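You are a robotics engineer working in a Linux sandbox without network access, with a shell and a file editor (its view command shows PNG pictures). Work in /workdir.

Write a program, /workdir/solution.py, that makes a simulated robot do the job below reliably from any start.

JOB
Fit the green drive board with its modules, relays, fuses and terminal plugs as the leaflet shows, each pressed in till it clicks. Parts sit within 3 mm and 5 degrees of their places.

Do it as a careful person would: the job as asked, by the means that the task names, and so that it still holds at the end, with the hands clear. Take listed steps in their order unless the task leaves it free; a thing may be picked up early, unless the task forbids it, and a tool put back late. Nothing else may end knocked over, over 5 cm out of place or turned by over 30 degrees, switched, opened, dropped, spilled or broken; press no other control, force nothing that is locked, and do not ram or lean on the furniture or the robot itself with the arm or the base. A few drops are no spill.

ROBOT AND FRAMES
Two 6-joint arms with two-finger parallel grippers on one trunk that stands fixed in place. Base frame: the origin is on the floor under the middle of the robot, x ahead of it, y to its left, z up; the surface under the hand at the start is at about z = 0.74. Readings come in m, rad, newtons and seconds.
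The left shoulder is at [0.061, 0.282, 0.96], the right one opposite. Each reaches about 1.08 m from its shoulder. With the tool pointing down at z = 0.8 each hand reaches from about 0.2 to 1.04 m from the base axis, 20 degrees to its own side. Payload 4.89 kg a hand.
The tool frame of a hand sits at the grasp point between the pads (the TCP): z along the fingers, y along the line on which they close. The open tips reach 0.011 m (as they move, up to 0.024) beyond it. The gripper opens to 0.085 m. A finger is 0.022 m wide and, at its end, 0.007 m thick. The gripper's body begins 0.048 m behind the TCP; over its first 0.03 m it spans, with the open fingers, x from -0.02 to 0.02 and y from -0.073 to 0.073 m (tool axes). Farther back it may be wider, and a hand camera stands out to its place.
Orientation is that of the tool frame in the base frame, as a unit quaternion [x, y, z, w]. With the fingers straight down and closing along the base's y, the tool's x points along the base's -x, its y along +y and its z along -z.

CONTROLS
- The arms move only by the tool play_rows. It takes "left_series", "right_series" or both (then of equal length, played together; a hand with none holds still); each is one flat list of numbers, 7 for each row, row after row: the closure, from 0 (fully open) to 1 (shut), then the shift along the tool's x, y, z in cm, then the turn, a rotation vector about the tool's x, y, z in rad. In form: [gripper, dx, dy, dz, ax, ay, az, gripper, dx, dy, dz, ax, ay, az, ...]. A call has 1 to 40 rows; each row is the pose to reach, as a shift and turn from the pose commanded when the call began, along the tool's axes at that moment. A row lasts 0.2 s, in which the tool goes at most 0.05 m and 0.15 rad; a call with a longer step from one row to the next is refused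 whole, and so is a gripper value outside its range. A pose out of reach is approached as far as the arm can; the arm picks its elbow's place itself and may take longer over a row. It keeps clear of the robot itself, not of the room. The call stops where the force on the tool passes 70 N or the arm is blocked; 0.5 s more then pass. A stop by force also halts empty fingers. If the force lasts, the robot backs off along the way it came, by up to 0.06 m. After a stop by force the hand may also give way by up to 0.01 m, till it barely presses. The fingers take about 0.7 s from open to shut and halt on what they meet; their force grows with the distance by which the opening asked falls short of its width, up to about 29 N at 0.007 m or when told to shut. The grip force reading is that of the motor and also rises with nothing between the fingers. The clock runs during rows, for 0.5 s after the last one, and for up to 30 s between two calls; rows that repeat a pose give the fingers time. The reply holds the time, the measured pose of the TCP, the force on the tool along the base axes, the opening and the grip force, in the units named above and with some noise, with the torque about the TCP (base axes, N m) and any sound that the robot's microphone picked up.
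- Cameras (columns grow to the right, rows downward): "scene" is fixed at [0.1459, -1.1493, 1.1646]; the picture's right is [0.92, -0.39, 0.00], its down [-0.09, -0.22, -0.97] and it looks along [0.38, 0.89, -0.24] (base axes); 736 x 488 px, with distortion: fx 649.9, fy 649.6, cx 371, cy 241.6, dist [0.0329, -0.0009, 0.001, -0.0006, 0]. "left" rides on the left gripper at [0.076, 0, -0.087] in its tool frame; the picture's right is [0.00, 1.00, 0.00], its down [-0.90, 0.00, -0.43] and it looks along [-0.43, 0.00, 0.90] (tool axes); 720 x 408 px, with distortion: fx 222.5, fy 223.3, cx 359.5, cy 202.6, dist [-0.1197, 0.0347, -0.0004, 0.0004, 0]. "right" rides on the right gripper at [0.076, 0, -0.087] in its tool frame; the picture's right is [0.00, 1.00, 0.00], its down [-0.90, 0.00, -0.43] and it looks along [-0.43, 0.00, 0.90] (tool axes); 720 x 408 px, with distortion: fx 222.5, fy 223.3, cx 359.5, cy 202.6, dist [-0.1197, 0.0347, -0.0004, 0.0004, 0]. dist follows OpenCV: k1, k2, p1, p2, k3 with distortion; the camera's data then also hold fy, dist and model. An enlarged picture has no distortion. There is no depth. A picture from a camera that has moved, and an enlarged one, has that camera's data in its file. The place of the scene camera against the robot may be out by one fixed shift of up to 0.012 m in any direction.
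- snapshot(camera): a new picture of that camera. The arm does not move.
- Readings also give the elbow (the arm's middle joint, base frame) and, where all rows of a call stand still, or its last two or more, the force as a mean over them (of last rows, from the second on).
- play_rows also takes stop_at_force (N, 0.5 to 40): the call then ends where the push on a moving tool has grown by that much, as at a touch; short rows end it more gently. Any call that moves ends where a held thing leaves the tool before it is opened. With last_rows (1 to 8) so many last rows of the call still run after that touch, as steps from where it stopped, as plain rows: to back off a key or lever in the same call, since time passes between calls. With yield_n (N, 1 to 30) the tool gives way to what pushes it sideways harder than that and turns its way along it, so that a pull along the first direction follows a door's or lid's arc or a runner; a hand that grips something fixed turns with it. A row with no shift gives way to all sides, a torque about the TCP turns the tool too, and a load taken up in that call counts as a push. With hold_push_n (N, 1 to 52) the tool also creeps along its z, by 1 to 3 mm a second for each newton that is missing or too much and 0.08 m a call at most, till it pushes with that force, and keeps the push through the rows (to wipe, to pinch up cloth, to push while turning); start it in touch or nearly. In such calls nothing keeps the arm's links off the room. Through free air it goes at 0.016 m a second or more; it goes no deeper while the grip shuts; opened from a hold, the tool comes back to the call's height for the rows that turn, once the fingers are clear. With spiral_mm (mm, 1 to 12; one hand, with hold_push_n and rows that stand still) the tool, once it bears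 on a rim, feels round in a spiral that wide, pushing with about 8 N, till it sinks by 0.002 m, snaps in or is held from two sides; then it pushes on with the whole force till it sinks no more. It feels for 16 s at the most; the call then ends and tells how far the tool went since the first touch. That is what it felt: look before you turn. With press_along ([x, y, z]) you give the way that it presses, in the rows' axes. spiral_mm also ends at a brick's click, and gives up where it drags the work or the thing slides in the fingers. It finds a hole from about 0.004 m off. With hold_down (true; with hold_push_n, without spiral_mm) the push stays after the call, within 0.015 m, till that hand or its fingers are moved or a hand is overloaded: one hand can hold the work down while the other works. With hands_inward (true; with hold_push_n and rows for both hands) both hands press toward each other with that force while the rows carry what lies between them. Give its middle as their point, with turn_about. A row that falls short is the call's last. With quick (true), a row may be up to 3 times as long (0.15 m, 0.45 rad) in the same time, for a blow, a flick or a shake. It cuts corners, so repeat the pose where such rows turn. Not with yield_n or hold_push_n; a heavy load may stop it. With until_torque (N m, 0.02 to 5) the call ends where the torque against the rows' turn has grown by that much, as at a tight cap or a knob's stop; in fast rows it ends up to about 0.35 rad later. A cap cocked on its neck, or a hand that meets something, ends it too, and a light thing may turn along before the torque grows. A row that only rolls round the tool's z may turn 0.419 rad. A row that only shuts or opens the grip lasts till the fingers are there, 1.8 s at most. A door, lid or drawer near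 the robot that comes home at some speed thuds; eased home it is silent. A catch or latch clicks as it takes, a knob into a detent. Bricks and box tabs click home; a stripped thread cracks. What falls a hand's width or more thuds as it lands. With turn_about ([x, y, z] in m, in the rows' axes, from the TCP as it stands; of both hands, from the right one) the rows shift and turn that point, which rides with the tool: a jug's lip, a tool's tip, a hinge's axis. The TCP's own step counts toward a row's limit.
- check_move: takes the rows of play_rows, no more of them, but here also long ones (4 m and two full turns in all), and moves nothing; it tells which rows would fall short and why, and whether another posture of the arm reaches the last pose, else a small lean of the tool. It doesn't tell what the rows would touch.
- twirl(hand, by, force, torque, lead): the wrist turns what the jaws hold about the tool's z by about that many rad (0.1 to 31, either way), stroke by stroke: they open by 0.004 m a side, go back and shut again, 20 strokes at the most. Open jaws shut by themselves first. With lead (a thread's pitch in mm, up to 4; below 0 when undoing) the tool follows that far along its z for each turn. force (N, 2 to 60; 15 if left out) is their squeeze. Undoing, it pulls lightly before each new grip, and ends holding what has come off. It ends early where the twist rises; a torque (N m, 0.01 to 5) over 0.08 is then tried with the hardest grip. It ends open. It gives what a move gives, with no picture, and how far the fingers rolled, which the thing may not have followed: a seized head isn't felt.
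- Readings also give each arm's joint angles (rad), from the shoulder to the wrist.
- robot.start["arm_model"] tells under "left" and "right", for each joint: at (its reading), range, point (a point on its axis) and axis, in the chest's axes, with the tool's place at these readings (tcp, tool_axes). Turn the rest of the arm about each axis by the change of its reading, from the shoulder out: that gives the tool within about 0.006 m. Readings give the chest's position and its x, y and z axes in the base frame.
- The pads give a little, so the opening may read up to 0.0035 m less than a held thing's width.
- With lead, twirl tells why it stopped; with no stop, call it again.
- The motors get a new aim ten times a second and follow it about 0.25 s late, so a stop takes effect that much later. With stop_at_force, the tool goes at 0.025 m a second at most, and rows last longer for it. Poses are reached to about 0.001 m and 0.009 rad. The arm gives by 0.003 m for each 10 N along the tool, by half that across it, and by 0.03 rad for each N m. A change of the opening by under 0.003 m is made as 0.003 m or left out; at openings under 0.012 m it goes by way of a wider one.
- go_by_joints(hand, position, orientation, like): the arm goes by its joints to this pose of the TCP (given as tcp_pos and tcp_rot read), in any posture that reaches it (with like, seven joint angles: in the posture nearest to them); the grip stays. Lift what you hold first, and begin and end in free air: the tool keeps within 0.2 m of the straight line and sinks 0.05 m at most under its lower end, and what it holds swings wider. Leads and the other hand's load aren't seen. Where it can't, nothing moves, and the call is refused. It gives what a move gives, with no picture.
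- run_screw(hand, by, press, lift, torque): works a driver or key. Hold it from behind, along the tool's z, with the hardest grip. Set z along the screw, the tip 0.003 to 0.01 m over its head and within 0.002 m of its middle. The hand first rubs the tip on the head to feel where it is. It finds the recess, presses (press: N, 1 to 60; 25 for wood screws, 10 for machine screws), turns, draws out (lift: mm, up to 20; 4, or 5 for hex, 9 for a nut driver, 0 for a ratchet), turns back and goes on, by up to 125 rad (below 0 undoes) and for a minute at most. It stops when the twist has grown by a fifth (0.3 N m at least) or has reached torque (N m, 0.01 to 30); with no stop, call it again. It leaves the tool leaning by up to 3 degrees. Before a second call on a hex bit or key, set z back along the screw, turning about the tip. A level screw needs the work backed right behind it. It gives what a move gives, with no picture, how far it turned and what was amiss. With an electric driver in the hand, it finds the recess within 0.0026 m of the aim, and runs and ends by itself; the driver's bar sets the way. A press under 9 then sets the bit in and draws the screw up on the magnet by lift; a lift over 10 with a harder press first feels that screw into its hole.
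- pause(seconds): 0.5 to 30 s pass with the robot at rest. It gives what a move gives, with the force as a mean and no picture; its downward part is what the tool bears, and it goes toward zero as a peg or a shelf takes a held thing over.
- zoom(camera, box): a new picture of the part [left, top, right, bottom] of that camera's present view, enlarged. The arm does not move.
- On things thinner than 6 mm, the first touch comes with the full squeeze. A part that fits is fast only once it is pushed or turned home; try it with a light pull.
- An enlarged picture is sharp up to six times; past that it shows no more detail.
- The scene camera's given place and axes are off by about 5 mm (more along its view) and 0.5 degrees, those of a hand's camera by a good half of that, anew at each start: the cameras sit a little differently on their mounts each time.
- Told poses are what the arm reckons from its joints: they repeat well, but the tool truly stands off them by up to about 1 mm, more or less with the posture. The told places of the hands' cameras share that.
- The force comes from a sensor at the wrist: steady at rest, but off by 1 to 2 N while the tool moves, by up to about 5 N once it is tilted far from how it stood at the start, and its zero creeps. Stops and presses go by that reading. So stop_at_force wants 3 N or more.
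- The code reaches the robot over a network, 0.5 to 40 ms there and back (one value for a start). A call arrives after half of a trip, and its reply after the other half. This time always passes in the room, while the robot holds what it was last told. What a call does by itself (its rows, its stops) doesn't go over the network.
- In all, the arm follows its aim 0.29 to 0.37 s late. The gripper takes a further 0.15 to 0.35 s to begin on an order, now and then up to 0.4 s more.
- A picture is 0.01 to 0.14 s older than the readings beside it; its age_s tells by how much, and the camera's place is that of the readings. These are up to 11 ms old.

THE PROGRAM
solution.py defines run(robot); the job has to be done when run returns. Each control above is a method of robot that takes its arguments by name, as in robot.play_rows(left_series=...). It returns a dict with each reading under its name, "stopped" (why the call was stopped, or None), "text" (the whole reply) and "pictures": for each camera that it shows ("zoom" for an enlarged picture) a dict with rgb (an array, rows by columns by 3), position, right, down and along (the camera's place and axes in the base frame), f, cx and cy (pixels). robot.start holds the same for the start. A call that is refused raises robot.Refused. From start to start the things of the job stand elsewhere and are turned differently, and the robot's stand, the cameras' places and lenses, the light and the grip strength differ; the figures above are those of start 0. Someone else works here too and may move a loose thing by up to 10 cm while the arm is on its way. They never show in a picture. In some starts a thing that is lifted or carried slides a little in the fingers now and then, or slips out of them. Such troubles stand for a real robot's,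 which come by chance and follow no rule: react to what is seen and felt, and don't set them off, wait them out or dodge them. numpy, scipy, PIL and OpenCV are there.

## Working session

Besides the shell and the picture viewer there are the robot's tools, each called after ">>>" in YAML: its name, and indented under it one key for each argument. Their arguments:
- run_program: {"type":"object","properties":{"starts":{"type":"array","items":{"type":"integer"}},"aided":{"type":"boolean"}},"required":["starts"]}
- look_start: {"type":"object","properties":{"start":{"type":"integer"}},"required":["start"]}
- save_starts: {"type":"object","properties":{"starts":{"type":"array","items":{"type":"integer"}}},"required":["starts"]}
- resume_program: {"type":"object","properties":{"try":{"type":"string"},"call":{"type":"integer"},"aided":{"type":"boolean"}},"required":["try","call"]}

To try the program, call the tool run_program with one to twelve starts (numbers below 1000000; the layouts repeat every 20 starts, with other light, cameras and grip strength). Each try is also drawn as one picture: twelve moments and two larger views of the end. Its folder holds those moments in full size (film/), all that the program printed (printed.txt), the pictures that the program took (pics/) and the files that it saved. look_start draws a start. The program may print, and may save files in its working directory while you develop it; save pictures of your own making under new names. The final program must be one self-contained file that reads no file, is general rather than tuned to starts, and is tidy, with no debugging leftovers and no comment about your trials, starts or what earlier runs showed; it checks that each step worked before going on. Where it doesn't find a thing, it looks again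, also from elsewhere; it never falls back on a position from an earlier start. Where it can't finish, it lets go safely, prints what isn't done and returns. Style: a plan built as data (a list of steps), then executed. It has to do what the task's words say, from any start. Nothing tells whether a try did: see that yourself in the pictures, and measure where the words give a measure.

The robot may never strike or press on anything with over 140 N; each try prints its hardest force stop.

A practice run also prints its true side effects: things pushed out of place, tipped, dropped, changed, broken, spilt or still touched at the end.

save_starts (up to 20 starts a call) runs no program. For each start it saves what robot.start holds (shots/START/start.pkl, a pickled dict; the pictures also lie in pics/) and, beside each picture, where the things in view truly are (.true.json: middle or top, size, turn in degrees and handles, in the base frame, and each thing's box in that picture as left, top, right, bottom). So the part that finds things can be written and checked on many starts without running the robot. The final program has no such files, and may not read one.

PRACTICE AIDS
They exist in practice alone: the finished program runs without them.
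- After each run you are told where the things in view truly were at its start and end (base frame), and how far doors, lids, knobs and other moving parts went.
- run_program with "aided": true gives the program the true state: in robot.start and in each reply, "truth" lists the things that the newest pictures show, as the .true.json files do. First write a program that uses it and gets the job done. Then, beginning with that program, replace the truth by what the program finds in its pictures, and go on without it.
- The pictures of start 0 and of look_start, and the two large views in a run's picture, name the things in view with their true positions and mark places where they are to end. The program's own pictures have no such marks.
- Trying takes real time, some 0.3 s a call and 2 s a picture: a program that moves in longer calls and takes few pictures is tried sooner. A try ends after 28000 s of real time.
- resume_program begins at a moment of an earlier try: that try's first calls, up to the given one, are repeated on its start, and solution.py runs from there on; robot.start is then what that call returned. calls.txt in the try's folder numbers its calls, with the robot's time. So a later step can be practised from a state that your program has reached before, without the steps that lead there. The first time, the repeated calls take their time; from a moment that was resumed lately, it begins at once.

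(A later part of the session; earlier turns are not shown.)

```bash
cd /workdir; cat src/p9_job.py
```

```text
# ---------------------------------------------------------------- the job

SURVEY = [(x, y) for y in (0.22, -0.28) for x in (0.76, 0.58, 0.38)]  # where the cameras look down from
SURVEY_HEIGHT = 1.053
ATTEMPTS = 14  # moves and mishaps allowed for one part
PRESS_FORCES = (28, 40)
ARM_GIVE = 0.6 * MM  # for each newton, at the most
FEELERS = (0.0, 0.0, -1.4 * MM, 1.4 * MM)  # how far to the side a part is offered to its place, try by try


def convincing(fit):
    return fit.edges > 0.4 and fit.colour > 0.2


def sure(fit):
    return fit.edges > 0.58 and fit.colour > 0.2


def lowest(shape, frame):
    return apply(frame, shape.corners)[:, 2].min()


def on_table(shape, frame):
    return shifted(frame, Z * (TABLE - lowest(shape, frame)))


class Job:
    def __init__(self, robot):
        self.arms = [Arm(robot, "right"), Arm(robot, "left")]  # the one at work comes first
        self.board = Fixture("board", board_with([]))
        self.stand = Fixture("fuse stand", STAND)
        self.map = self.survey_views = None
        self.hints = {}  # for each kind of part, the poses in which one was seen, the likeliest first
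        self.board_views = []  # (arm, board's pose, view): the board as it should look
        self.board_in_doubt = False
        self.fitted = []  # the steps that are done
        self.grasp = None  # of the part that the hand has closed on
        self.taken_from = None  # the tool's pose when it did
        self.failed_grasps = []

    # ------------------------------------------------------------ getting to know the bench

    @property
    def known(self):
        return [fixture.thing for fixture in (self.board, self.stand) if fixture.frame is not None]

    def heights(self, margins=MARGINS[0]):
        return self.map.heights(self.known, margins) if self.map else np.zeros(MAP_SIZE, "f4")

    def use(self, arm):
        """Parks the other arm."""
        if arm is not self.arms[0]:
            self.arms.reverse()
        other = self.arms[1]
        if norm(other.tool[:3, 3] - other.park[:3, 3]) > 0.02:
            other.travel(other.park, self.heights())
        return arm

    def look(self, target, size, distance=0.2, slant=radians(10), turned=0.0, sight=radians(10), arms=None, load=None):
        """Brings a camera over the target and takes a picture."""
        heights = self.heights()
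        for arm in arms or sorted(self.arms, key=lambda arm: -arm.sign * target[1] - 0.15 * (arm is self.arms[0])):
            tool = arm.viewpoint(target, heights, distance, slant, np.clip(arm.azimuth, -1.5, 1.5) + turned, sight)
            if tool is not None:
                self.use(arm).travel(tool, heights, load)
                return arm.photo(target, size)
        raise Unseen("no camera can be brought there")

    def survey(self, shift=0.0):
        """Pictures of the whole bench from above."""
        views = []
        for arm in sorted(self.arms, key=lambda arm: -arm.sign):
            if self.map:
                self.use(arm).travel(arm.park, self.heights())
            arm.rise(max(0.0, SURVEY_HEIGHT - arm.tool[2, 3]))
            for x, y in SURVEY:
                if y * arm.sign > 0:
                    tool = pose(DOWN, (x + arm.mount[0, 3] - shift, y - shift * arm.sign, SURVEY_HEIGHT))
                    arm.follow(path(arm.sign, arm.tool, tool))
                    views.append(arm.photo(np.array([x - shift + 0.07, y - shift * arm.sign, TABLE]), 0.44))
        self.survey_views, self.hints = views, {}
        if self.map:
            self.map.update(views, self.known)

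    def likely(self, shape):
        """How much each cell of the map counts as a place for the shape: only near something low that is
        not the board, and little on the tape if that has its colour."""
        low = (self.map.heights(self.known[1:], MARGINS[1]) > 0) & (self.map.tall == 0)
        return (distance_from(low) < 0.012) * ~self.over_board(0) * (1 - 0.8 * self.map.tape * ("yellow" in shape.colours))

    def over_board(self, margin):
        """The cells of the map that the board covers, widened by margin."""
        heights = np.zeros(MAP_SIZE, "f4")
        stamp(heights, Shape(self.board.shape.solids[:1]), self.board.frame, margin)
        return heights > 0

    def find_board(self):
        for shift in (0.0, 0.05, -0.04):
            self.survey(shift)
            if not self.map:
                for arm in self.arms:
                    arm.camera.gains = white_balance([view.rgb for view in self.survey_views if view.camera is arm.camera])
            fits = sightings(self.survey_views, self.board.shape, 3)
            if fits and fits[0].colour > 0.5:
                self.board.frame = pose(turn(atan2(fits[0].frame[1, 0], fits[0].frame[0, 0]) * Z), (*fits[0].frame[:2, 3], TABLE))
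                return
        raise Trouble("the board is not to be seen")

    def calibrate(self, arm):
        """Looks at the board from four sides to learn how the arm's camera really sits."""
        shape = self.board.shape
        for _ in range(3):
            views, frames = [], []
            for azimuth, slant in ((-1.9, 22), (-0.6, 10), (0.6, 10), (1.9, 22)):
                views.append(self.look(apply(self.board.frame, shape.middle), 0.25, 0.24, radians(slant),
                                       azimuth - np.clip(arm.azimuth, -1.5, 1.5), radians(slant), [arm]))
                frames.append(self.track(self.board, views[-1], freedom=UNCALIBRATED))
            for _ in range(3):
                frames = [refine([view], shape, frame, UNCALIBRATED, (3, 2, 1.5, 1, 1, 0.7)) for view, frame in zip(views, frames)]
                frames = [calibrate(views, shape, frames)] * len(views)
            if graded([Patch(view, shape, frames[0][:3, 3], 0) for view in views], frames[0]).edges > 0.68:
                self.board.frame = frames[0]
                return
            arm.camera.offset = np.eye(4)
        raise Trouble(f"the {arm.side} camera's pictures of the board do not agree")

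    def prepare(self):
        self.find_board()
        first_seen = self.board.frame
        self.map = Map(self.survey_views, self.known)
        for arm in list(self.arms):
            self.calibrate(arm)
        stands = sightings(self.survey_views, STAND, 3, self.likely(STAND))
        if stands and convincing(stands[0]):
            self.stand.frame = stands[0].frame
        self.map = Map(self.survey_views, [(self.board.shape, first_seen)] + self.known[1:])

    def track(self, fixture, view, screens=(), freedom=ON_BENCH):
        """Brings the fixture's pose up to date from a view, also if it has been moved; gives the pose."""
        fit = search_near([view], fixture.shape, fixture.frame, 0.015, freedom, screens)
        if not sure(fit):
            moved = [search_near([view], fixture.shape, other.frame, 0.006, freedom, screens)
                     for other in sightings([view], fixture.shape, 3)]
            fit = best([fit] + moved)
        if not (convincing(fit) and fit.colour > 0.4):
            raise Unseen(f"the {fixture.name} is not where it was")
        fixture.frame = fit.frame
        return fit.frame

    def recover(self, fixture, load=None, screens=lambda view: ()):
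        """Looks for a fixture that is no longer where it was, from higher up and from several sides."""
        for turned in (0.0, 1.5, -3.0):
            view = self.look(fixture.frame[:3, 3], 0.45, 0.33, turned=turned, arms=self.arms[:1], load=load)
            with suppress(Unseen):
                return self.track(fixture, view, screens(view))
        raise Trouble(f"the {fixture.name} is not to be seen")

    def view_board(self):
        """Takes two pictures of the whole board and keeps them for comparison."""
        arm, views = self.arms[0], []
        arm.open()
        for _ in range(4):
            before = self.board.frame
            across = atan2(before[1, 1], before[0, 1]) - np.clip(arm.azimuth, -1.5, 1.5)
            turned, slant = ((across + pi / 2) % pi - pi / 2, 10) if not views else (-1.4 * np.sign(arm.azimuth), 30)
            view = self.look(apply(before, self.board.shape.middle), 0.25, 0.26, radians(slant), turned, radians(12), [arm])
            try:
                self.track(self.board, view)
            except Unseen:
                self.recover(self.board)
            views = views + [view] if norm(self.board.frame[:3, 3] - before[:3, 3]) < 0.01 else []
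            if len(views) == 2:
                self.map.update(views, self.known)
                self.board_views = [(arm, self.board.frame, view) for view in views]
                return
        raise Trouble("the board does not stay in place")

    # ------------------------------------------------------------ finding a part

    def find(self, kind):
        """The pose of a loose part of this kind, from two close looks."""
        shape = PARTS[kind]
        for shift in (None, 0.0, 0.05, -0.04):
            if shift is not None:
                self.survey(shift)
                self.board_in_doubt = True
            if kind not in self.hints:
                fits = sightings(self.survey_views, shape, 8, self.likely(shape))
                self.hints[kind] = [fit.frame for fit in fits if fit.edges > 0.25 and fit.colour > 0.1]
            if self.board_in_doubt:
                frame = self.find_on_board(shape)
                if frame is not None:
                    return frame
                self.board_in_doubt = False
            while self.hints[kind]:
                with suppress(Unseen):
                    return self.inspect(shape, self.hints[kind].pop(0))
        raise Stuck("no such part is to be found")

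    def inspect(self, shape, hint):
        """Looks closely at the hinted pose, and around it if the part is not there."""
        screens, expected = self.known, apply(hint, shape.middle)
        first = self.look(expected, 0.24)
        fits = [search_near([first], shape, hint, 0.008, ON_BENCH, screens)]
        if not sure(fits[0]):
            self.map.update([first], self.known)
            fits += sightings([first], shape, 3, self.likely(shape))
        guess = max(fits, key=lambda fit: fit.score / (1 + 10 * norm(apply(fit.frame, shape.middle) - expected)))
        if guess.colour < 0.15:
            raise Unseen("nothing of its colour is there")
        place = apply(guess.frame, shape.middle)
        views = [first, self.second_look(place)]
        fit = search_near(views, shape, guess.frame, 0.006, NEAR_BENCH, screens)
        other = search_bench(views, shape, place, 0.012, screens)
        fit = other if other.score > 1.05 * fit.score else fit
        if not sure(fit):
            other = search_anyhow(views, shape, place, 0.02, screens)
            fit = other if other.score > 1.1 * fit.score and lowest(shape, other.frame) > TABLE - 2 * MM else fit
        if fit.edges < 0.35 or fit.colour < 0.2 or self.is_fitted(shape, fit.frame):
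            raise Unseen("no loose part of its shape is there")
        self.map.update(views[:1], self.known, [(shape, fit.frame)])
        to_rest = min((level - lowest(shape, fit.frame) for level in (TABLE, lowest(shape, hint))), key=abs)
        return shifted(fit.frame, Z * to_rest) if abs(to_rest) < 3 * MM else fit.frame

    def is_fitted(self, shape, frame):
        middle = apply(inverse(self.board.frame) @ frame, shape.middle)
        return any(norm(apply(seat(step), PARTS[step.kind].middle) - middle) < 0.015 for step in self.fitted)

    def second_look(self, place, slant=33):
        arm = self.arms[0]
        return self.look(place, 0.1, 0.23, radians(slant), -1.2 * np.sign(arm.azimuth), radians(18), [arm])

    def find_on_board(self, shape):
        """Compares the board with how it looked, and gives the pose of a part that has come to lie on it."""
        views = []
        for arm, frame, earlier in self.board_views:
            self.use(arm).travel(earlier.tool, self.heights())
            views.append(arm.photo(apply(frame, self.board.shape.middle), 0.25))
            with suppress(Unseen):
                if norm(self.track(self.board, views[-1])[:3, 3] - frame[:3, 3]) < 2 * MM:
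                    views[-1].before = earlier
        screens = self.known
        for _, place in spots(views[0], shape, DECK * MM + 0.012, self.over_board(0.022))[:3]:
            fit = search_anyhow(views, shape, place, 0.026, screens)
            if fit.edges > 0.22 and fit.colour > 0.1 and not self.is_fitted(shape, fit.frame):
                place = apply(fit.frame, shape.middle)
                close = [self.look(place, 0.1, arms=self.arms[:1]), self.second_look(place, 28)]
                fit = search_near(close + views, shape, fit.frame, 0.004, FREE, screens)
                if fit.edges > 0.35:
                    return fit.frame
        return None

    # ------------------------------------------------------------ moving a part

    def planner(self, step, margins=MARGINS[0]):
        return Planner(step, self.arms, self.board, self.stand, self.heights(margins))

    def glance(self, arm, shape, frame):
        """The pose of a part under the hand, if it is about where it is expected."""
        middle = apply(frame, shape.middle)
        views = [arm.photo(middle, 0.07)]
        near = refine(views, shape, frame, AS_KNOWN, (2, 1.5, 1, 1, 0.8, 0.6), self.known)
        fit = graded([Patch(views[0], shape, middle, 0.003)], near, self.known)
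        if not sure(fit):
            other = search_near(views, shape, frame, 0.003, AS_KNOWN, self.known)
            fit = other if other.edges > fit.edges + 0.1 else fit
        return fit.frame if fit.edges > 0.4 and norm(apply(fit.frame, shape.middle) - middle) < 4 * MM else None

    def pick(self, planner, move, frame):
        """Takes hold of the part; gives the grasp as it came out."""
        arm, grasp = self.use(move.arm), move.grasp
        arm.open(grasp.width + move.gap)
        arm.travel(arm.aloft(frame @ grasp.tool, arm.width), planner.heights)
        frame = self.glance(arm, planner.shape, frame)
        if frame is None:
            raise Trouble("the part is not where it was")
        self.failed_grasps.append(grasp)
        goal = frame @ grasp.tool
        arm.line_up(goal)
        if arm.feel(goal, 4 * MM, GUARD_FORCE)["stopped"] and arm.tool[2, 3] > goal[2, 3] + 1.5 * MM:
            raise Trouble("the fingers met something on the way down")
        if arm.tool[2, 3] > goal[2, 3] + 0.5 * MM:
            arm.feel(goal, MM, GUARD_FORCE)
        arm.shut()
        if abs(arm.width - grasp.width) > 3 * MM:
            arm.open(grasp.width + move.gap)
            raise Trouble("the fingers did not close on the part as expected")
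        self.failed_grasps.pop()
        self.taken_from = arm.tool
        drift = inverse(arm.tool) @ goal
        return Grasp(grasp.tool @ inverse(pose(position=drift[:3, 3] * (1, 0, 1))), grasp.width)

    def measure_hold(self, arm, shape, grasp):
        """The grasp as the camera shows it now, for the part may have slid in the fingers."""
        frame = arm.tool @ inverse(grasp.tool)
        earlier = arm.tool[:3, :3] @ -self.taken_from[2, :3]
        downs = [-Z] if earlier @ -Z > 0.95 else [-Z, earlier - Z, earlier]
        fit = search_hold(arm.photo(apply(frame, shape.middle), 2 * shape.radius + 0.025), shape, frame, downs)
        if fit.edges < 0.3:
            raise Trouble("the part does not sit in the fingers as it should")
        return Grasp(inverse(fit.frame) @ arm.tool, arm.width if abs(arm.width - grasp.width) > 2 * MM else grasp.width)

    def look_under(self, step, move):
        """Looks past the held part at its place, and brings fixture and map up to date."""
        def held(view):
            return [(PARTS[step.kind], view.tool @ inverse(move.grasp.tool))]

        view = move.arm.photo(apply(move.fixture.frame, move.place[:3, 3]), 0.15)
        try:
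            if move.fixture is not BARE_BENCH:
                self.track(move.fixture, view, held(view))
            self.map.update([view], self.known, held=held(view))
        except Unseen:
            self.recover(move.fixture, load_of(PARTS[step.kind], move.grasp), held)

    def bring(self, step, move):
        """Carries the part over its place, and looks at hold and place; gives the Move as it then stands."""
        arm, shape = move.arm, PARTS[step.kind]
        for _ in range(5):
            load = load_of(shape, move.grasp)
            arm.travel(arm.aloft(move.tool, arm.width, load), self.heights(), load)
            self.grasp = self.measure_hold(arm, shape, move.grasp)
            move = move._replace(grasp=self.grasp)
            self.look_under(step, move)
            gaps = (self.planner(step, margins).gap_at(move) for margins in MARGINS)
            move = move._replace(gap=next(filter(None, gaps), 0))
            if not move.gap:
                move = self.planner(step).move_from_hand(arm, self.grasp)
                if move is None:
                    break
            elif norm(move.tool[:2, 3] - arm.tool[:2, 3]) < 0.012 and angle_between(move.tool, arm.tool) < 0.12:
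                return move
        raise Trouble("there is no room to set the part down as it is held")

    def lower(self, move, aside):
        """Brings the part straight down to just above its place; gives the tool's pose for the place."""
        arm, above = move.arm, (6 if move.fixture is BARE_BENCH else 13) * MM
        goal = shifted(move.tool, aside * unit(np.cross(move.tool[:3, 1], Z)))
        arm.line_up(goal)
        return None if arm.feel(shifted(goal, Z * above), 5 * MM, GUARD_FORCE)["stopped"] else goal

    def release(self, move):
        move.arm.open(move.grasp.width + move.gap)
        self.grasp = None
        move.arm.rise(0.05)

    def set_down(self, step, move, goal):
        """Sets the part on the bench or into the stand; says whether it went down all the way."""
        move.arm.feel(shifted(goal, -6 * MM * Z), 1.5 * MM, 3)
        if move.arm.tool[2, 3] > goal[2, 3] + 4 * MM and move.fixture is self.stand:
            return False
        self.hints[step.kind].insert(0, move.fixture.frame @ move.place)
        self.release(move)
        return True

    def press(self, step, move, goal, again=False):
        """Presses the part into its socket. Gives None if it does not go in; else lets go and says whether it is home.

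        Home is a part that has clicked, or that stays down in its socket when it is pressed there again.
        """
        for force in PRESS_FORCES:
            clicked = "snap" in move.arm.feel(shifted(goal, -Z * (force * ARM_GIVE + 3 * MM)), 1.5 * MM, force)["text"]
            left = move.arm.tool[2, 3] - goal[2, 3]
            if clicked or left > 6 * MM:
                break
        if not clicked and left > 6 * MM:
            return None
        self.release(move)
        if clicked:
            return True
        place = self.board.frame @ move.place
        seen = self.glance(move.arm, PARTS[step.kind], place)
        self.board_in_doubt = seen is None or self.in_socket(step, seen) is None
        self.hints[step.kind].insert(0, place)
        return again and left < MM and not self.board_in_doubt

    def in_socket(self, step, frame):
        """The pose of the part straight over its seat, if that is about where it stands; else None."""
        for half in half_turns(PARTS[step.kind]):
            place = self.board.frame @ seat(step) @ half
            off = frame[:3, 3] - place[:3, 3]
            if norm(off[:2]) < 3 * MM and off[2] < 6 * MM and angle_between(frame, place) < radians(9):
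                return shifted(place, Z * max(0.0, off[2]))
        return None

    def advance(self, step):
        """Finds the part and makes one move with it; says whether it is now fitted."""
        frame = self.find(step.kind)
        started = self.in_socket(step, frame)
        frame = frame if started is None else started
        self.hints[step.kind].insert(0, frame)
        for margins in MARGINS:
            planner = self.planner(step, margins)
            move = planner.first_move(frame, failed=self.failed_grasps)
            if move:
                break
        else:
            raise Trouble("no hand can get at the part")
        self.grasp = self.pick(planner, move, frame)
        self.hints[step.kind].pop(0)
        move = move._replace(grasp=self.grasp)
        if started is not None and move.fixture is self.board:
            home = self.press(step, move, shifted(move.arm.tool, Z * (move.tool[2, 3] - move.arm.tool[2, 3])), True)
            if home is not None:
                return home
        for aside in FEELERS:
            move.arm.rise(0.02)
            move = self.bring(step, move)
            goal = self.lower(move, aside)
            if goal is None:
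                continue
            if move.fixture is not self.board:
                if self.set_down(step, move, goal):
                    return False
            elif (home := self.press(step, move, goal)) is not None:
                return home
        raise Trouble(f"the part does not go into its place in the {move.fixture.name}")

    def let_go(self, step):
        """Sets what the hand holds on a free spot, tilted as it was taken, and lifts the open hand clear."""
        arm, shape = self.arms[0], PARTS[step.kind]
        if self.grasp:
            load = load_of(shape, self.grasp)
            for spot in self.planner(step).free_spots(arm.tool[:3, 3]) * arm.holding:
                with suppress(Trouble):
                    arm.rise(0.02)
                    arm.travel(self.over(spot, load), self.heights(), load)
                    break
            with suppress(Trouble):
                for _ in range(3):
                    if not arm.holding or arm.feel(shifted(arm.tool, -0.1 * Z), 3 * MM, 3)["stopped"]:
                        break
            below = on_table(shape, arm.tool @ inverse(self.grasp.tool))
            self.hints[step.kind].insert(0, below)
            self.grasp, self.board_in_doubt = None, norm(below[:2, 3] - self.board.frame[:2, 3]) < 0.2
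        if arm.closure:
            arm.open(min(arm.width + GAPS[1], OPENING))
        arm.rise(max(0.01, arm.aloft(arm.tool, arm.width)[2, 3] - arm.tool[2, 3]))

    def over(self, spot, load):
        """A tool pose over the spot, tilted as when it took its load, from which it can go down to the bench."""
        arm, heights = self.arms[0], self.heights()
        for yaw in sorted(steps(pi, pi / 6), key=abs):
            tool = pose(turn(yaw * Z) @ self.taken_from[:3, :3], spot + 0.03 * Z)
            if arm.fits(tool, OPENING, heights) and arm.fits(arm.aloft(tool, arm.width, load), arm.width, heights):
                return arm.aloft(tool, arm.width, load)
        raise Trouble("the hand has no room there")

    def fit(self, step):
        """Moves the step's part until it is fitted, and takes it into the model of the board."""
        self.failed_grasps = []
        for _ in range(ATTEMPTS):
            try:
                self.arms[0].open()
                if self.advance(step):
                    self.fitted.append(step)
                    self.board.shape, self.board_in_doubt = board_with(self.fitted), False
                    return
            except Trouble as trouble:
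                print(f"{step.name}: {trouble}")
                with suppress(Trouble):
                    self.let_go(step)
        raise Stuck("too many attempts failed")

    def finish(self):
        for arm in self.arms:
            with suppress(Trouble):
                arm.open()
                arm.travel(arm.park, self.heights())


def run(robot):
    job = Job(robot)
    try:
        job.prepare()
        for step in PLAN:
            with suppress(Trouble):
                job.view_board()
            job.fit(step)
            print(f"fitted: {step.name}")
    except (Trouble, Stuck) as trouble:
        print(f"stopped, as {trouble}; not fitted: {', '.join(step.name for step in PLAN if step not in job.fitted)}")
    job.finish()
```

```bash
cd /workdir; cat src/p5_map.py; cat dev/t_plan.py; cat dev/sm.py; cat dev/ed.py; cat dev/build.py
```

```text
# ---------------------------------------------------------------- the map of the bench

MAP_CORNER, MAP_SIZE = np.array([0.15, -0.75]), (1150, 1400)  # cells of 1 mm, rows along x
CLUTTER_HEIGHT, BULK_HEIGHT, LEAFLET_HEIGHT, LEAFLET_SLOPE = 38 * MM, 0.12, 0.28, 2.0
CLEARANCE = 1.2 * MM
MARGINS = ((2, 1.5 * MM), (0, 0.7 * MM), (-3, 0.0))  # kept from clutter (in cells) and from known things, widest first


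def cells(points):
    index = np.round((points[..., :2] - MAP_CORNER) / MM).astype(int)
    return np.clip(index[..., 0], 0, MAP_SIZE[0] - 1), np.clip(index[..., 1], 0, MAP_SIZE[1] - 1)


def distance_from(mask):
    return cv2.distanceTransform((~mask).astype("u1"), cv2.DIST_L2, 5) * MM


def run_lengths(mask):
    """How far each cell lies behind the near edge of its patch."""
    count = np.cumsum(mask, axis=0, dtype="f4")
    return (count - np.maximum.accumulate(np.where(mask, 0, count), axis=0)) * MM


def stamp(heights, shape, frame, margin):
    """Raises the heights to the top of the shape, widened by margin."""
    for solid, faces in zip(shape.solids, shape.faces):
        corners = apply(frame, np.vstack([solid.lower, solid.upper]))[:, :2] / MM
        extra = (solid.radius + margin) / MM
        xs, ys = (np.arange(np.ceil(low - extra), high + extra) * MM for low, high in zip(corners.min(0), corners.max(0)))
        points, normals = grid(xs, ys), faces[:, :3] @ frame[:3, :3].T
        room = faces[:, 3] + normals @ frame[:3, 3] + margin * norm(normals[:, :2]) - points @ normals[:, :2].T
        rising = normals[:, 2] >= 0
        top = (room[:, rising] / (normals[rising, 2] + 1e-9)).min(1)
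        inside = top > (room[:, ~rising] / normals[~rising, 2]).max(1)
        where = cells(points[inside])
        heights[where] = np.maximum(heights[where], top[inside] - TABLE)


class Map:
    """Where the bench is bare, and how high things stand elsewhere.

    What is neither bare nor a known thing, given as (shape, frame), is clutter; wide clutter is
    taller, and the deep patches at the back are the leaflets, which lean away from their feet.
    """

    def __init__(self, views, known):
        self.clutter, self.tape = np.ones(MAP_SIZE, bool), np.zeros(MAP_SIZE, "u1")
        self.find_tape(views)
        self.update(views, known)
        _, areas, sizes, _ = cv2.connectedComponentsWithStats(cv2.erode((~self.clutter).astype("u1"), disc(4)))
        bench = distance_from(areas == 1 + sizes[1:, cv2.CC_STAT_AREA].argmax()) < 5 * MM
        bulk = ~bench & (distance_from(distance_from(bench) > 0.028) < 0.036)
        depth = run_lengths(bulk)
        leaflets = (depth + run_lengths(bulk[::-1])[::-1] > 0.12) & (np.arange(MAP_SIZE[0]) > MAP_SIZE[0] * 0.4)[:, None]
        tall = np.where(leaflets, np.minimum(LEAFLET_SLOPE * depth, LEAFLET_HEIGHT), BULK_HEIGHT * bulk)
        self.tall = cv2.dilate(tall.astype("f4"), np.ones((7, 7)))

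    def find_tape(self, views):
        """The marking tape is flat, so it counts as bare bench."""
        yellow = np.zeros(MAP_SIZE, "u1")
        for view in views:
            points = ground(view, MM)
            rgb, seen = view.sample(points, MM)
            yellow[cells(points[seen & (matches(tone_numbers(rgb), "tape") > 0.8)])] = 1
        lines = cv2.HoughLines(cv2.erode(yellow, disc(3)), 1, 0.004, 200)
        if lines is not None:
            distance, angle = lines[0, 0]
            rows, columns = np.ogrid[:MAP_SIZE[0], :MAP_SIZE[1]]
            self.tape[abs(columns * cos(angle) + rows * sin(angle) - distance) < 13] = 1

    def update(self, views, known, own=(), held=()):
        """Takes in views of one moment. What the own things cover counts as bare, what the held cover as unseen."""
        looked, bare = np.zeros((2, *MAP_SIZE), bool)
        for view in views:
            points = ground(view, MM)
            rgb, seen = view.sample(points, MM)
            numbers, pixels = tone_numbers(rgb), view.project(points).astype("f4")

            def covered(things, margin):
                masks = [view.silhouette(*thing, margin * view.focal / norm(thing[1][:3, 3] - view.eye)) for thing in things]
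                return cv2.remap(np.max(masks, axis=0), pixels, None, cv2.INTER_NEAREST) > 0 if masks else False

            tape = (matches(numbers, "tape") > 0.3) & (self.tape[cells(points)] > 0)
            plain = (matches(numbers, "bench") > 0.3) | tape | covered(own, 4 * MM)
            plain = cv2.morphologyEx(plain.astype("u1"), cv2.MORPH_CLOSE, disc(2)) > 0
            seen &= ~np.array(covered([*known, *held], 3 * MM))
            looked[cells(points[seen])] = True
            bare[cells(points[seen & plain])] = True
        footprints = np.zeros(MAP_SIZE, "f4")
        for thing in known:
            stamp(footprints, *thing, 8 * MM)
        self.clutter = np.where(looked, ~bare, self.clutter) & (footprints == 0)

    def heights(self, things, margins):
        """The height over the bench of each cell."""
        growth, margin = margins
        clutter = (cv2.dilate if growth > 0 else cv2.erode)(self.clutter.astype("u1"), disc(abs(growth)))
        heights = np.maximum(self.tall, clutter * np.float32(CLUTTER_HEIGHT))
        for thing in things:
            stamp(heights, *thing, margin)
        return heights


from lib import *
class FakeArm(Arm):
    def __init__(s,side):
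        s.side=side; s.sign=1 if side=='left' else -1; s.width=OPENING; s.park=pose(DOWN,(0.4,0.6*s.sign,1.08)); s.tool=s.aim=s.park; s.unreached=[]
def setup(run,n,kind,nfit=0):
    F=run_fits(run); sv=[run_view(run,i) for i in range(1,7)]; last={}
    for i in range(1,n+1):
        v=run_view(run,i); last[v.d['side']]=v.camera
    for v in sv: v.camera=last[v.d['side']]
    B=[T for ns,k,T,w in F if k=='board' and w=='track' and max(ns)<=n][-1]
    S=[T for ns,k,T,w in F if k=='stand' and max(ns)<=n]
    t=[x for i in range(1,7) for x in sv[i-1].d['truth'] or [] if x['name']=='fuse stand']
    stand=Fixture('fuse stand',STAND,true_pose(t[0])[1] if t else S[0]); board=Fixture('board',board_with(PLAN[:nfit]),B)
    m=Map(sv,[board.thing,stand.thing])
    T=[T for ns,k,T,w in F if k==kind and w=='inspect' and ns==[n-1,n]][0]; sh=PARTS[kind]; T=on_table(sh,T)
    m.update([run_view(run,n-1)],[board.thing,stand.thing],[(sh,T)])
    return m,board,stand,T
if __name__=='__main__':
    run='/workdir/runs/'+sys.argv[1]; n=int(sys.argv[2]); step=PLAN[int(sys.argv[3])]
    m,board,stand,T=setup(run,n,step.kind,int(sys.argv[3])); sh=PARTS[step.kind]
    H=m.heights([board.thing,stand.thing],MARGINS[0]); im=cv2.applyColorMap(np.clip(np.sqrt(H/0.28)*255,0,255).astype('u1'),cv2.COLORMAP_JET)
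    i,j=cells(apply(T,sh.corners)); im[i,j]=255
    cv2.imwrite('/workdir/pics/show.png',cv2.resize(im[::-1,::-1],None,fx=0.6,fy=0.6))
    arms=[FakeArm('right'),FakeArm('left')]
    tools,widths,firm=grasps(sh); merit=firm+ease(sh,T,tools,widths,MOST_LEAN); ok=np.flatnonzero(np.isfinite(merit)); print(len(ok),'usable')
    for arm in arms:
        a=[i for i in ok if joints(arm.sign,T@tools[i]) is not None]; b=[i for i in a if joints(arm.sign,arm.aloft(T@tools[i],widths[i])) is not None]
        c=[i for i in b if arm.fits(T@tools[i],widths[i]+GAPS[-1],H)]; print(arm.side,len(a),len(b),len(c))
    mv=Planner(step,arms,board,stand,H).first_move(T); print(mv and (mv.arm.side,mv.fixture.name,(T@mv.grasp.tool).round(3)))
# sm.py run... : one line per carry
from lib import *
import re
for pat in sys.argv[1:]:
  for run in sorted(glob.glob(f'/workdir/runs/{pat}')):
    print('==',run[14:]); line=''
    for l in open(run+'/log.txt'):
        m=re.match(r'\[c(\d+) v(\d+) t\d+ cpu\d+\]\s*(.*)',l)
        if not m: print(l.rstrip()); continue
        c,v,t=m.groups()
        if t.startswith('find ') and 'RAISED' not in t:
            if line: print(line)
            k=re.match(r'find (.*) p=\[(.*?)\] up=\[(.*?)\]',t); line=f"c{c} v{v} {k[1][:7]} up{float(k[3].split()[2]):.1f}"
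        elif t.startswith('first_move'): line+=' '+('NONE' if 'None' in t else t.split()[1][0]+'>'+t.split()[3])
        elif t.startswith('move_from_hand'): line+=' REPLAN>'+(t.split()[3] if 'None' not in t else 'NONE')
        elif t.startswith('hold'): line+=' e'+re.search(r' e0?\.?(\d+)',t)[1]
        elif t.startswith('measure_hold moved'):
            a,b=[np.array(x.split(),float) for x in re.findall(r'\[(.*?)\]',t)]
            if norm(a)>1 or norm(b)>2: line+=f"({' '.join('%.1f'%x for x in a)}|{' '.join('%.0f'%x for x in b)})"
        elif t.startswith('press '): line+=' P:'+t.split(' =====')[0].split()[-1]
        elif t.startswith('set_down') and 'RAISED' not in t: line+='' if 'True' in t else ' MISS'
        elif 'RAISED' in t: line+=f" [{t.split()[0]} c{c}: {' '.join(t.split()[3:])[:32]}]"
        elif 'heard' in t: line+=' *'+re.search(r'heard: (\w+)',t)[1]
        elif "'stop_at_force': 8" in t: line+=' GUARDED'
    print(line)
def sub(f,a,b,n=1):
    f='/workdir/src/'+[x for x in __import__('os').listdir('/workdir/src') if x.startswith(f)][0]
    s=open(f).read(); assert s.count(a)>=1,(f,a); assert n==0 or s.count(a)==1,('many',a); open(f,'w').write(s.replace(a,b))
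def between(f,a,b,new):
    f='/workdir/src/'+[x for x in __import__('os').listdir('/workdir/src') if x.startswith(f)][0]
    s=open(f).read(); i=s.index(a); j=s.index(b,i+1) if b else len(s); open(f,'w').write(s[:i]+new+s[j:])
import glob,sys
src=''.join(open(f).read() for f in sorted(glob.glob('/workdir/src/p[0-9]*.py')))
for extra in sys.argv[1:]: src+=open('/workdir/dev/'+extra+'.py').read()
open('/workdir/solution.py','w').write(src); compile(src,'solution.py','exec'); print(len(src.split('\n')),'lines')
```

```bash
cd /workdir/dev; python3 sm.py '019_*' | cut -c1-260 | grep -E '==|\[|MISS|REPLAN|GUARDED|NONE|P:(None|False)'; cat debug.py
```

```text
== 019_start12
c488 v128 green p up1.0 l>board [pick c493: the part is not where it was]
== 019_start13
c256 v70 relay up0.0 NONE NONE NONE
c263 v72 relay up-0.0 NONE NONE NONE
c269 v74 relay up-0.0 NONE NONE NONE
c276 v76 relay up-0.0 NONE NONE NONE
c282 v78 relay up-0.0 NONE NONE NONE
c289 v80 relay up-0.0 NONE NONE NONE
c295 v82 relay up-0.0 NONE NONE NONE
c302 v84 relay up-0.0 NONE NONE NONE
c308 v86 relay up-0.0 NONE NONE NONE
c315 v88 relay up-0.0 NONE NONE NONE
c321 v90 relay up-0.0 NONE NONE NONE
c328 v92 relay up-0.0 NONE NONE NONE
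c334 v94 relay up-0.0 NONE NONE NONE
c341 v96 relay up-0.0 NONE NONE NONE
== 019_start14
c72 v25 convert up1.0 r>board e84 *snap P:True [inspect c98: no loose part of its shape is th] [inspect c103: no loose part of its shape is th]
== 019_start15
c447 v118 green p up-0.0 l>bench [bring c457: the part slipped out of the fing]
== 019_start16
c92 v33 convert up1.0 r>board e84 *snap P:True [inspect c121: no loose part of its shape is th] [inspect c126: no loose part of its shape is th]
c346 v99 pink fu up0.0 l>fuse [pick c350: the left arm did not get there (]
c359 v101 pink fu up0.0 l>fuse [pick c363: the left arm did not get there (]
c372 v103 pink fu up0.0 l>fuse [pick c376: the left arm did not get there (]
c385 v105 pink fu up0.0 l>fuse [pick c389: the left arm did not get there (]
c398 v107 pink fu up0.0 l>fuse [pick c402: the left arm did not get there (]
c411 v109 pink fu up0.0 l>fuse [pick c415: the left arm did not get there (]
c424 v111 pink fu up0.0 l>fuse [pick c428: the left arm did not get there (]
c437 v113 pink fu up0.0 l>fuse [pick c441: the left arm did not get there (]
c450 v115 pink fu up0.0 l>fuse [pick c454: the left arm did not get there (]
c463 v117 pink fu up0.0 l>fuse [pick c467: the left arm did not get there (]
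c476 v119 pink fu up0.0 l>fuse [pick c480: the left arm did not get there (]
c489 v121 pink fu up0.0 l>fuse [pick c493: the left arm did not get there (]
c502 v123 pink fu up0.0 l>fuse [pick c506: the left arm did not get there (]
c515 v125 pink fu up0.0 l>fuse [pick c519: the left arm did not get there (]
== 019_start17
c70 v25 convert up1.0 r>board [pick c77: the fingers did not close on the]
c84 v28 convert up1.0 r>board e80 *snap P:True [inspect c110: no loose part of its shape is th]
c329 v92 pink fu up0.0 l>fuse e71(0.9 -0.0 0.6|-0 0 -0) MISS e68
c525 v140 green p up1.0 r>board e82(0.9 0.0 0.7|0 -0 0) P:None e83 P:None e80 *snap P:True
== 019_start18
c96 v32 radio up-0.3 r>bench [bring c106: the part slipped out of the fing]
c165 v49 bridge up1.0 l>board [pick c172: the fingers did not close on the]
c381 v100 pink fu up1.0 r>board [bring c390: the part slipped out of the fing]
c402 v105 pink fu up1.0 l>board e59 P:False
c448 v116 pink fu up0.0 l>fuse [pick c453: the fingers met something on the]
== 019_start19
c467 v121 orange  up1.0 l>board e81(1.1 -0.2 0.8|-0 0 0) P:None e74 P:None e65 P:False
c506 v131 orange  up0.9 r>board e45 P:False
== 019_start5
c169 v51 bridge up1.0 r>board [pick c172: the part is not where it was]


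# ================================================================ DEV ONLY
import pickle as _pk, time as _time, sys as _sys, traceback as _tb, os as _os
cv2.setNumThreads(1)
np.set_printoptions(precision=3, suppress=True, linewidth=200)
_log = open("log.txt", "w", buffering=1)
_S = dict(n=0, calls=0, t=0.0, truth=None)
def _say(*a):
    print(f"[c{_S['calls']} v{_S['n']} t{_S['t']:.0f} cpu{_time.process_time():.0f}]", *a, file=_log)
def _fmt(T):
    return "None" if T is None else f"p={np.round(T[:3,3]*1e3,1)} up={np.round(T[2,:3],2)} yaw={np.degrees(atan2(T[1,0],T[0,0])):.0f}"
def _ff(f): return f"s{f.score*1e6:.0f} c{f.colour:.2f} e{f.edges:.2f} {_fmt(f.frame)}"
class _Robot:
    def __init__(s, r): s.r, s.Refused, s.start = r, r.Refused, r.start
    def __getattr__(s, name):
        def call(**kw):
            try: o = getattr(s.r, name)(**kw)
            except s.Refused as e:
                _S['calls'] += 1; _say("REFUSED", name, e); raise
            _S['calls'] += 1; _S['t'] = o.get('time', _S['t']); _S['truth'] = o.get('truth')
            if name == 'play_rows':
                side = 'left' if 'left_series' in kw else 'right'
                ex = [l for l in o['text'].split('\n') if not l.startswith(('left_', 'right_', 'time', 'chest', 'truth')) and 'joints allow' not in l and 'as much as was asked' not in l and 'stops so far' not in l]
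                if ex or 'stop_at_force' in kw or 'hold_push_n' in kw:
                    _say("   rows", side, len(kw[side+'_series'])//7, {k: v for k, v in kw.items() if 'series' not in k}, np.array(o[side+'_tcp_pos'])*1e3, o[side+'_force'], o[side+'_gripper_width'], 'STOP' if o['stopped'] else '', ' '.join(ex)[:300])
            return o
        return call
_photo = Arm.photo
def _photo2(self, target, size):
    v = _photo(self, target, size); _S['n'] += 1; v.n = _S['n']
    _pk.dump(dict(jpg=cv2.imencode('.png', v.rgb)[1], focal=v.focal, centre=v.centre, told=v.told, tool=v.tool, width=self.width, side=self.side,
                  offset=self.camera.offset, gains=self.camera.gains, truth=_S['truth'], target=target, who=_sys._getframe(1).f_code.co_name + '<' + _sys._getframe(2).f_code.co_name), open(f"v{v.n:03d}.pkl", "wb"))
    return v
Arm.photo = _photo2
_names = {id(s): k for k, s in dict(PARTS, stand=STAND).items()}
def _wrap_search(name):
    f = globals()[name]
    def g(views, shape, *a, **k):
        r = f(views, shape, *a, **k); who = _sys._getframe(1).f_code.co_name
        if not who.startswith('search'):
            _say("  ", who, name, [v.n for v in views], _names.get(id(shape), 'board'), _ff(r))
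            _pk.dump(([v.n for v in views], _names.get(id(shape), 'board'), r.frame, who), open("fits.pkl", "ab"))
        return r
    globals()[name] = g
for _n in ("search_near", "search_bench", "search_anyhow", "search"): _wrap_search(_n)
_sh = search_hold
def search_hold(view, shape, frame, downs):
    r = _sh(view, shape, frame, downs); _say("   hold", view.n, _ff(r))
    _pk.dump(([view.n], _names.get(id(shape)), frame, 'nominal'), open("fits.pkl", "ab"))
    _pk.dump(([view.n], _names.get(id(shape)), r.frame, 'measure_hold'), open("fits.pkl", "ab"))
    return r
_graded = graded
def graded(patches, frame, screens=()):
    r = _graded(patches, frame, screens); who = _sys._getframe(1).f_code.co_name
    if who in ('glance', 'calibrate'):
        _say("  ", who, 'graded', [p.view.n for p in patches], _ff(r))
        _pk.dump(([p.view.n for p in patches], _names.get(id(patches[0].shape), 'board'), r.frame, who), open("fits.pkl", "ab"))
    return r
def _wrap(cls, name, show):
    f = getattr(cls, name)
    def g(self, *a, **k):
        try: r = f(self, *a, **k)
        except (Trouble, Stuck) as e:
            _say(name, "RAISED", type(e).__name__, e); raise
        m = show(self, r, *a, **k)
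        if m is not None: _say(name, m)
        return r
    setattr(cls, name, g)
def _mv(m):
    if m is None: return "None"
    return f"{m.arm.side} -> {m.fixture.name} {_fmt(m.place)} | w{m.grasp.width*1e3:.1f} gap{m.gap*1e3:.1f} tip{np.round(apply(m.grasp.tool, Z*tip_length(m.grasp.width))*1e3,1)} z{np.round(m.grasp.tool[:3,2],2)}"
def _dg(a, b):
    D = inverse(b.tool) @ a.tool; m = (apply(inverse(b.tool), Z*0.015) - apply(inverse(a.tool), Z*0.015)) * 1e3
    return f"moved {m.round(2)} rot {np.degrees(rotation_vector(D[:3,:3])).round(1)}"
_wrap(Planner, 'first_move', lambda s, r, fr, progress_only=False, **k: None if progress_only else _mv(r))
_wrap(Planner, 'move_from_hand', lambda s, r, *a, **k: _mv(r))
_wrap(Job, 'find', lambda s, r, k: f"{k} {_fmt(r)}")
_wrap(Job, 'calibrate', lambda s, r, arm: f"{arm.side} {arm.camera.offset[:3,3]*1e3} {rotation_vector(arm.camera.offset[:3,:3])*1e3}")
_wrap(Job, 'measure_hold', lambda s, r, arm, shape, grasp, *a, **k: _dg(grasp, r if isinstance(r, Grasp) else r[0]))
_wrap(Job, 'press', lambda s, r, step, move, goal, *a, **k: f"{step.name} {r} ========= goal {goal[:3,3]*1e3}")
_wrap(Job, 'set_down', lambda s, r, step, move, goal: f"{r} {move.fixture.name} goal {goal[:3,3]*1e3}")
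for _n in ('inspect', 'pick', 'bring', 'lower', 'let_go', 'track', 'view_board'): _wrap(Job, _n, lambda *a, **k: None)
_run = run
def run(robot):
    try: _run(_Robot(robot))
    except Exception: _say(_tb.format_exc()); raise
    finally: print(f"calls {_S['calls']} views {_S['n']} sim {_S['t']:.0f} cpu {_time.process_time():.0f}")
```

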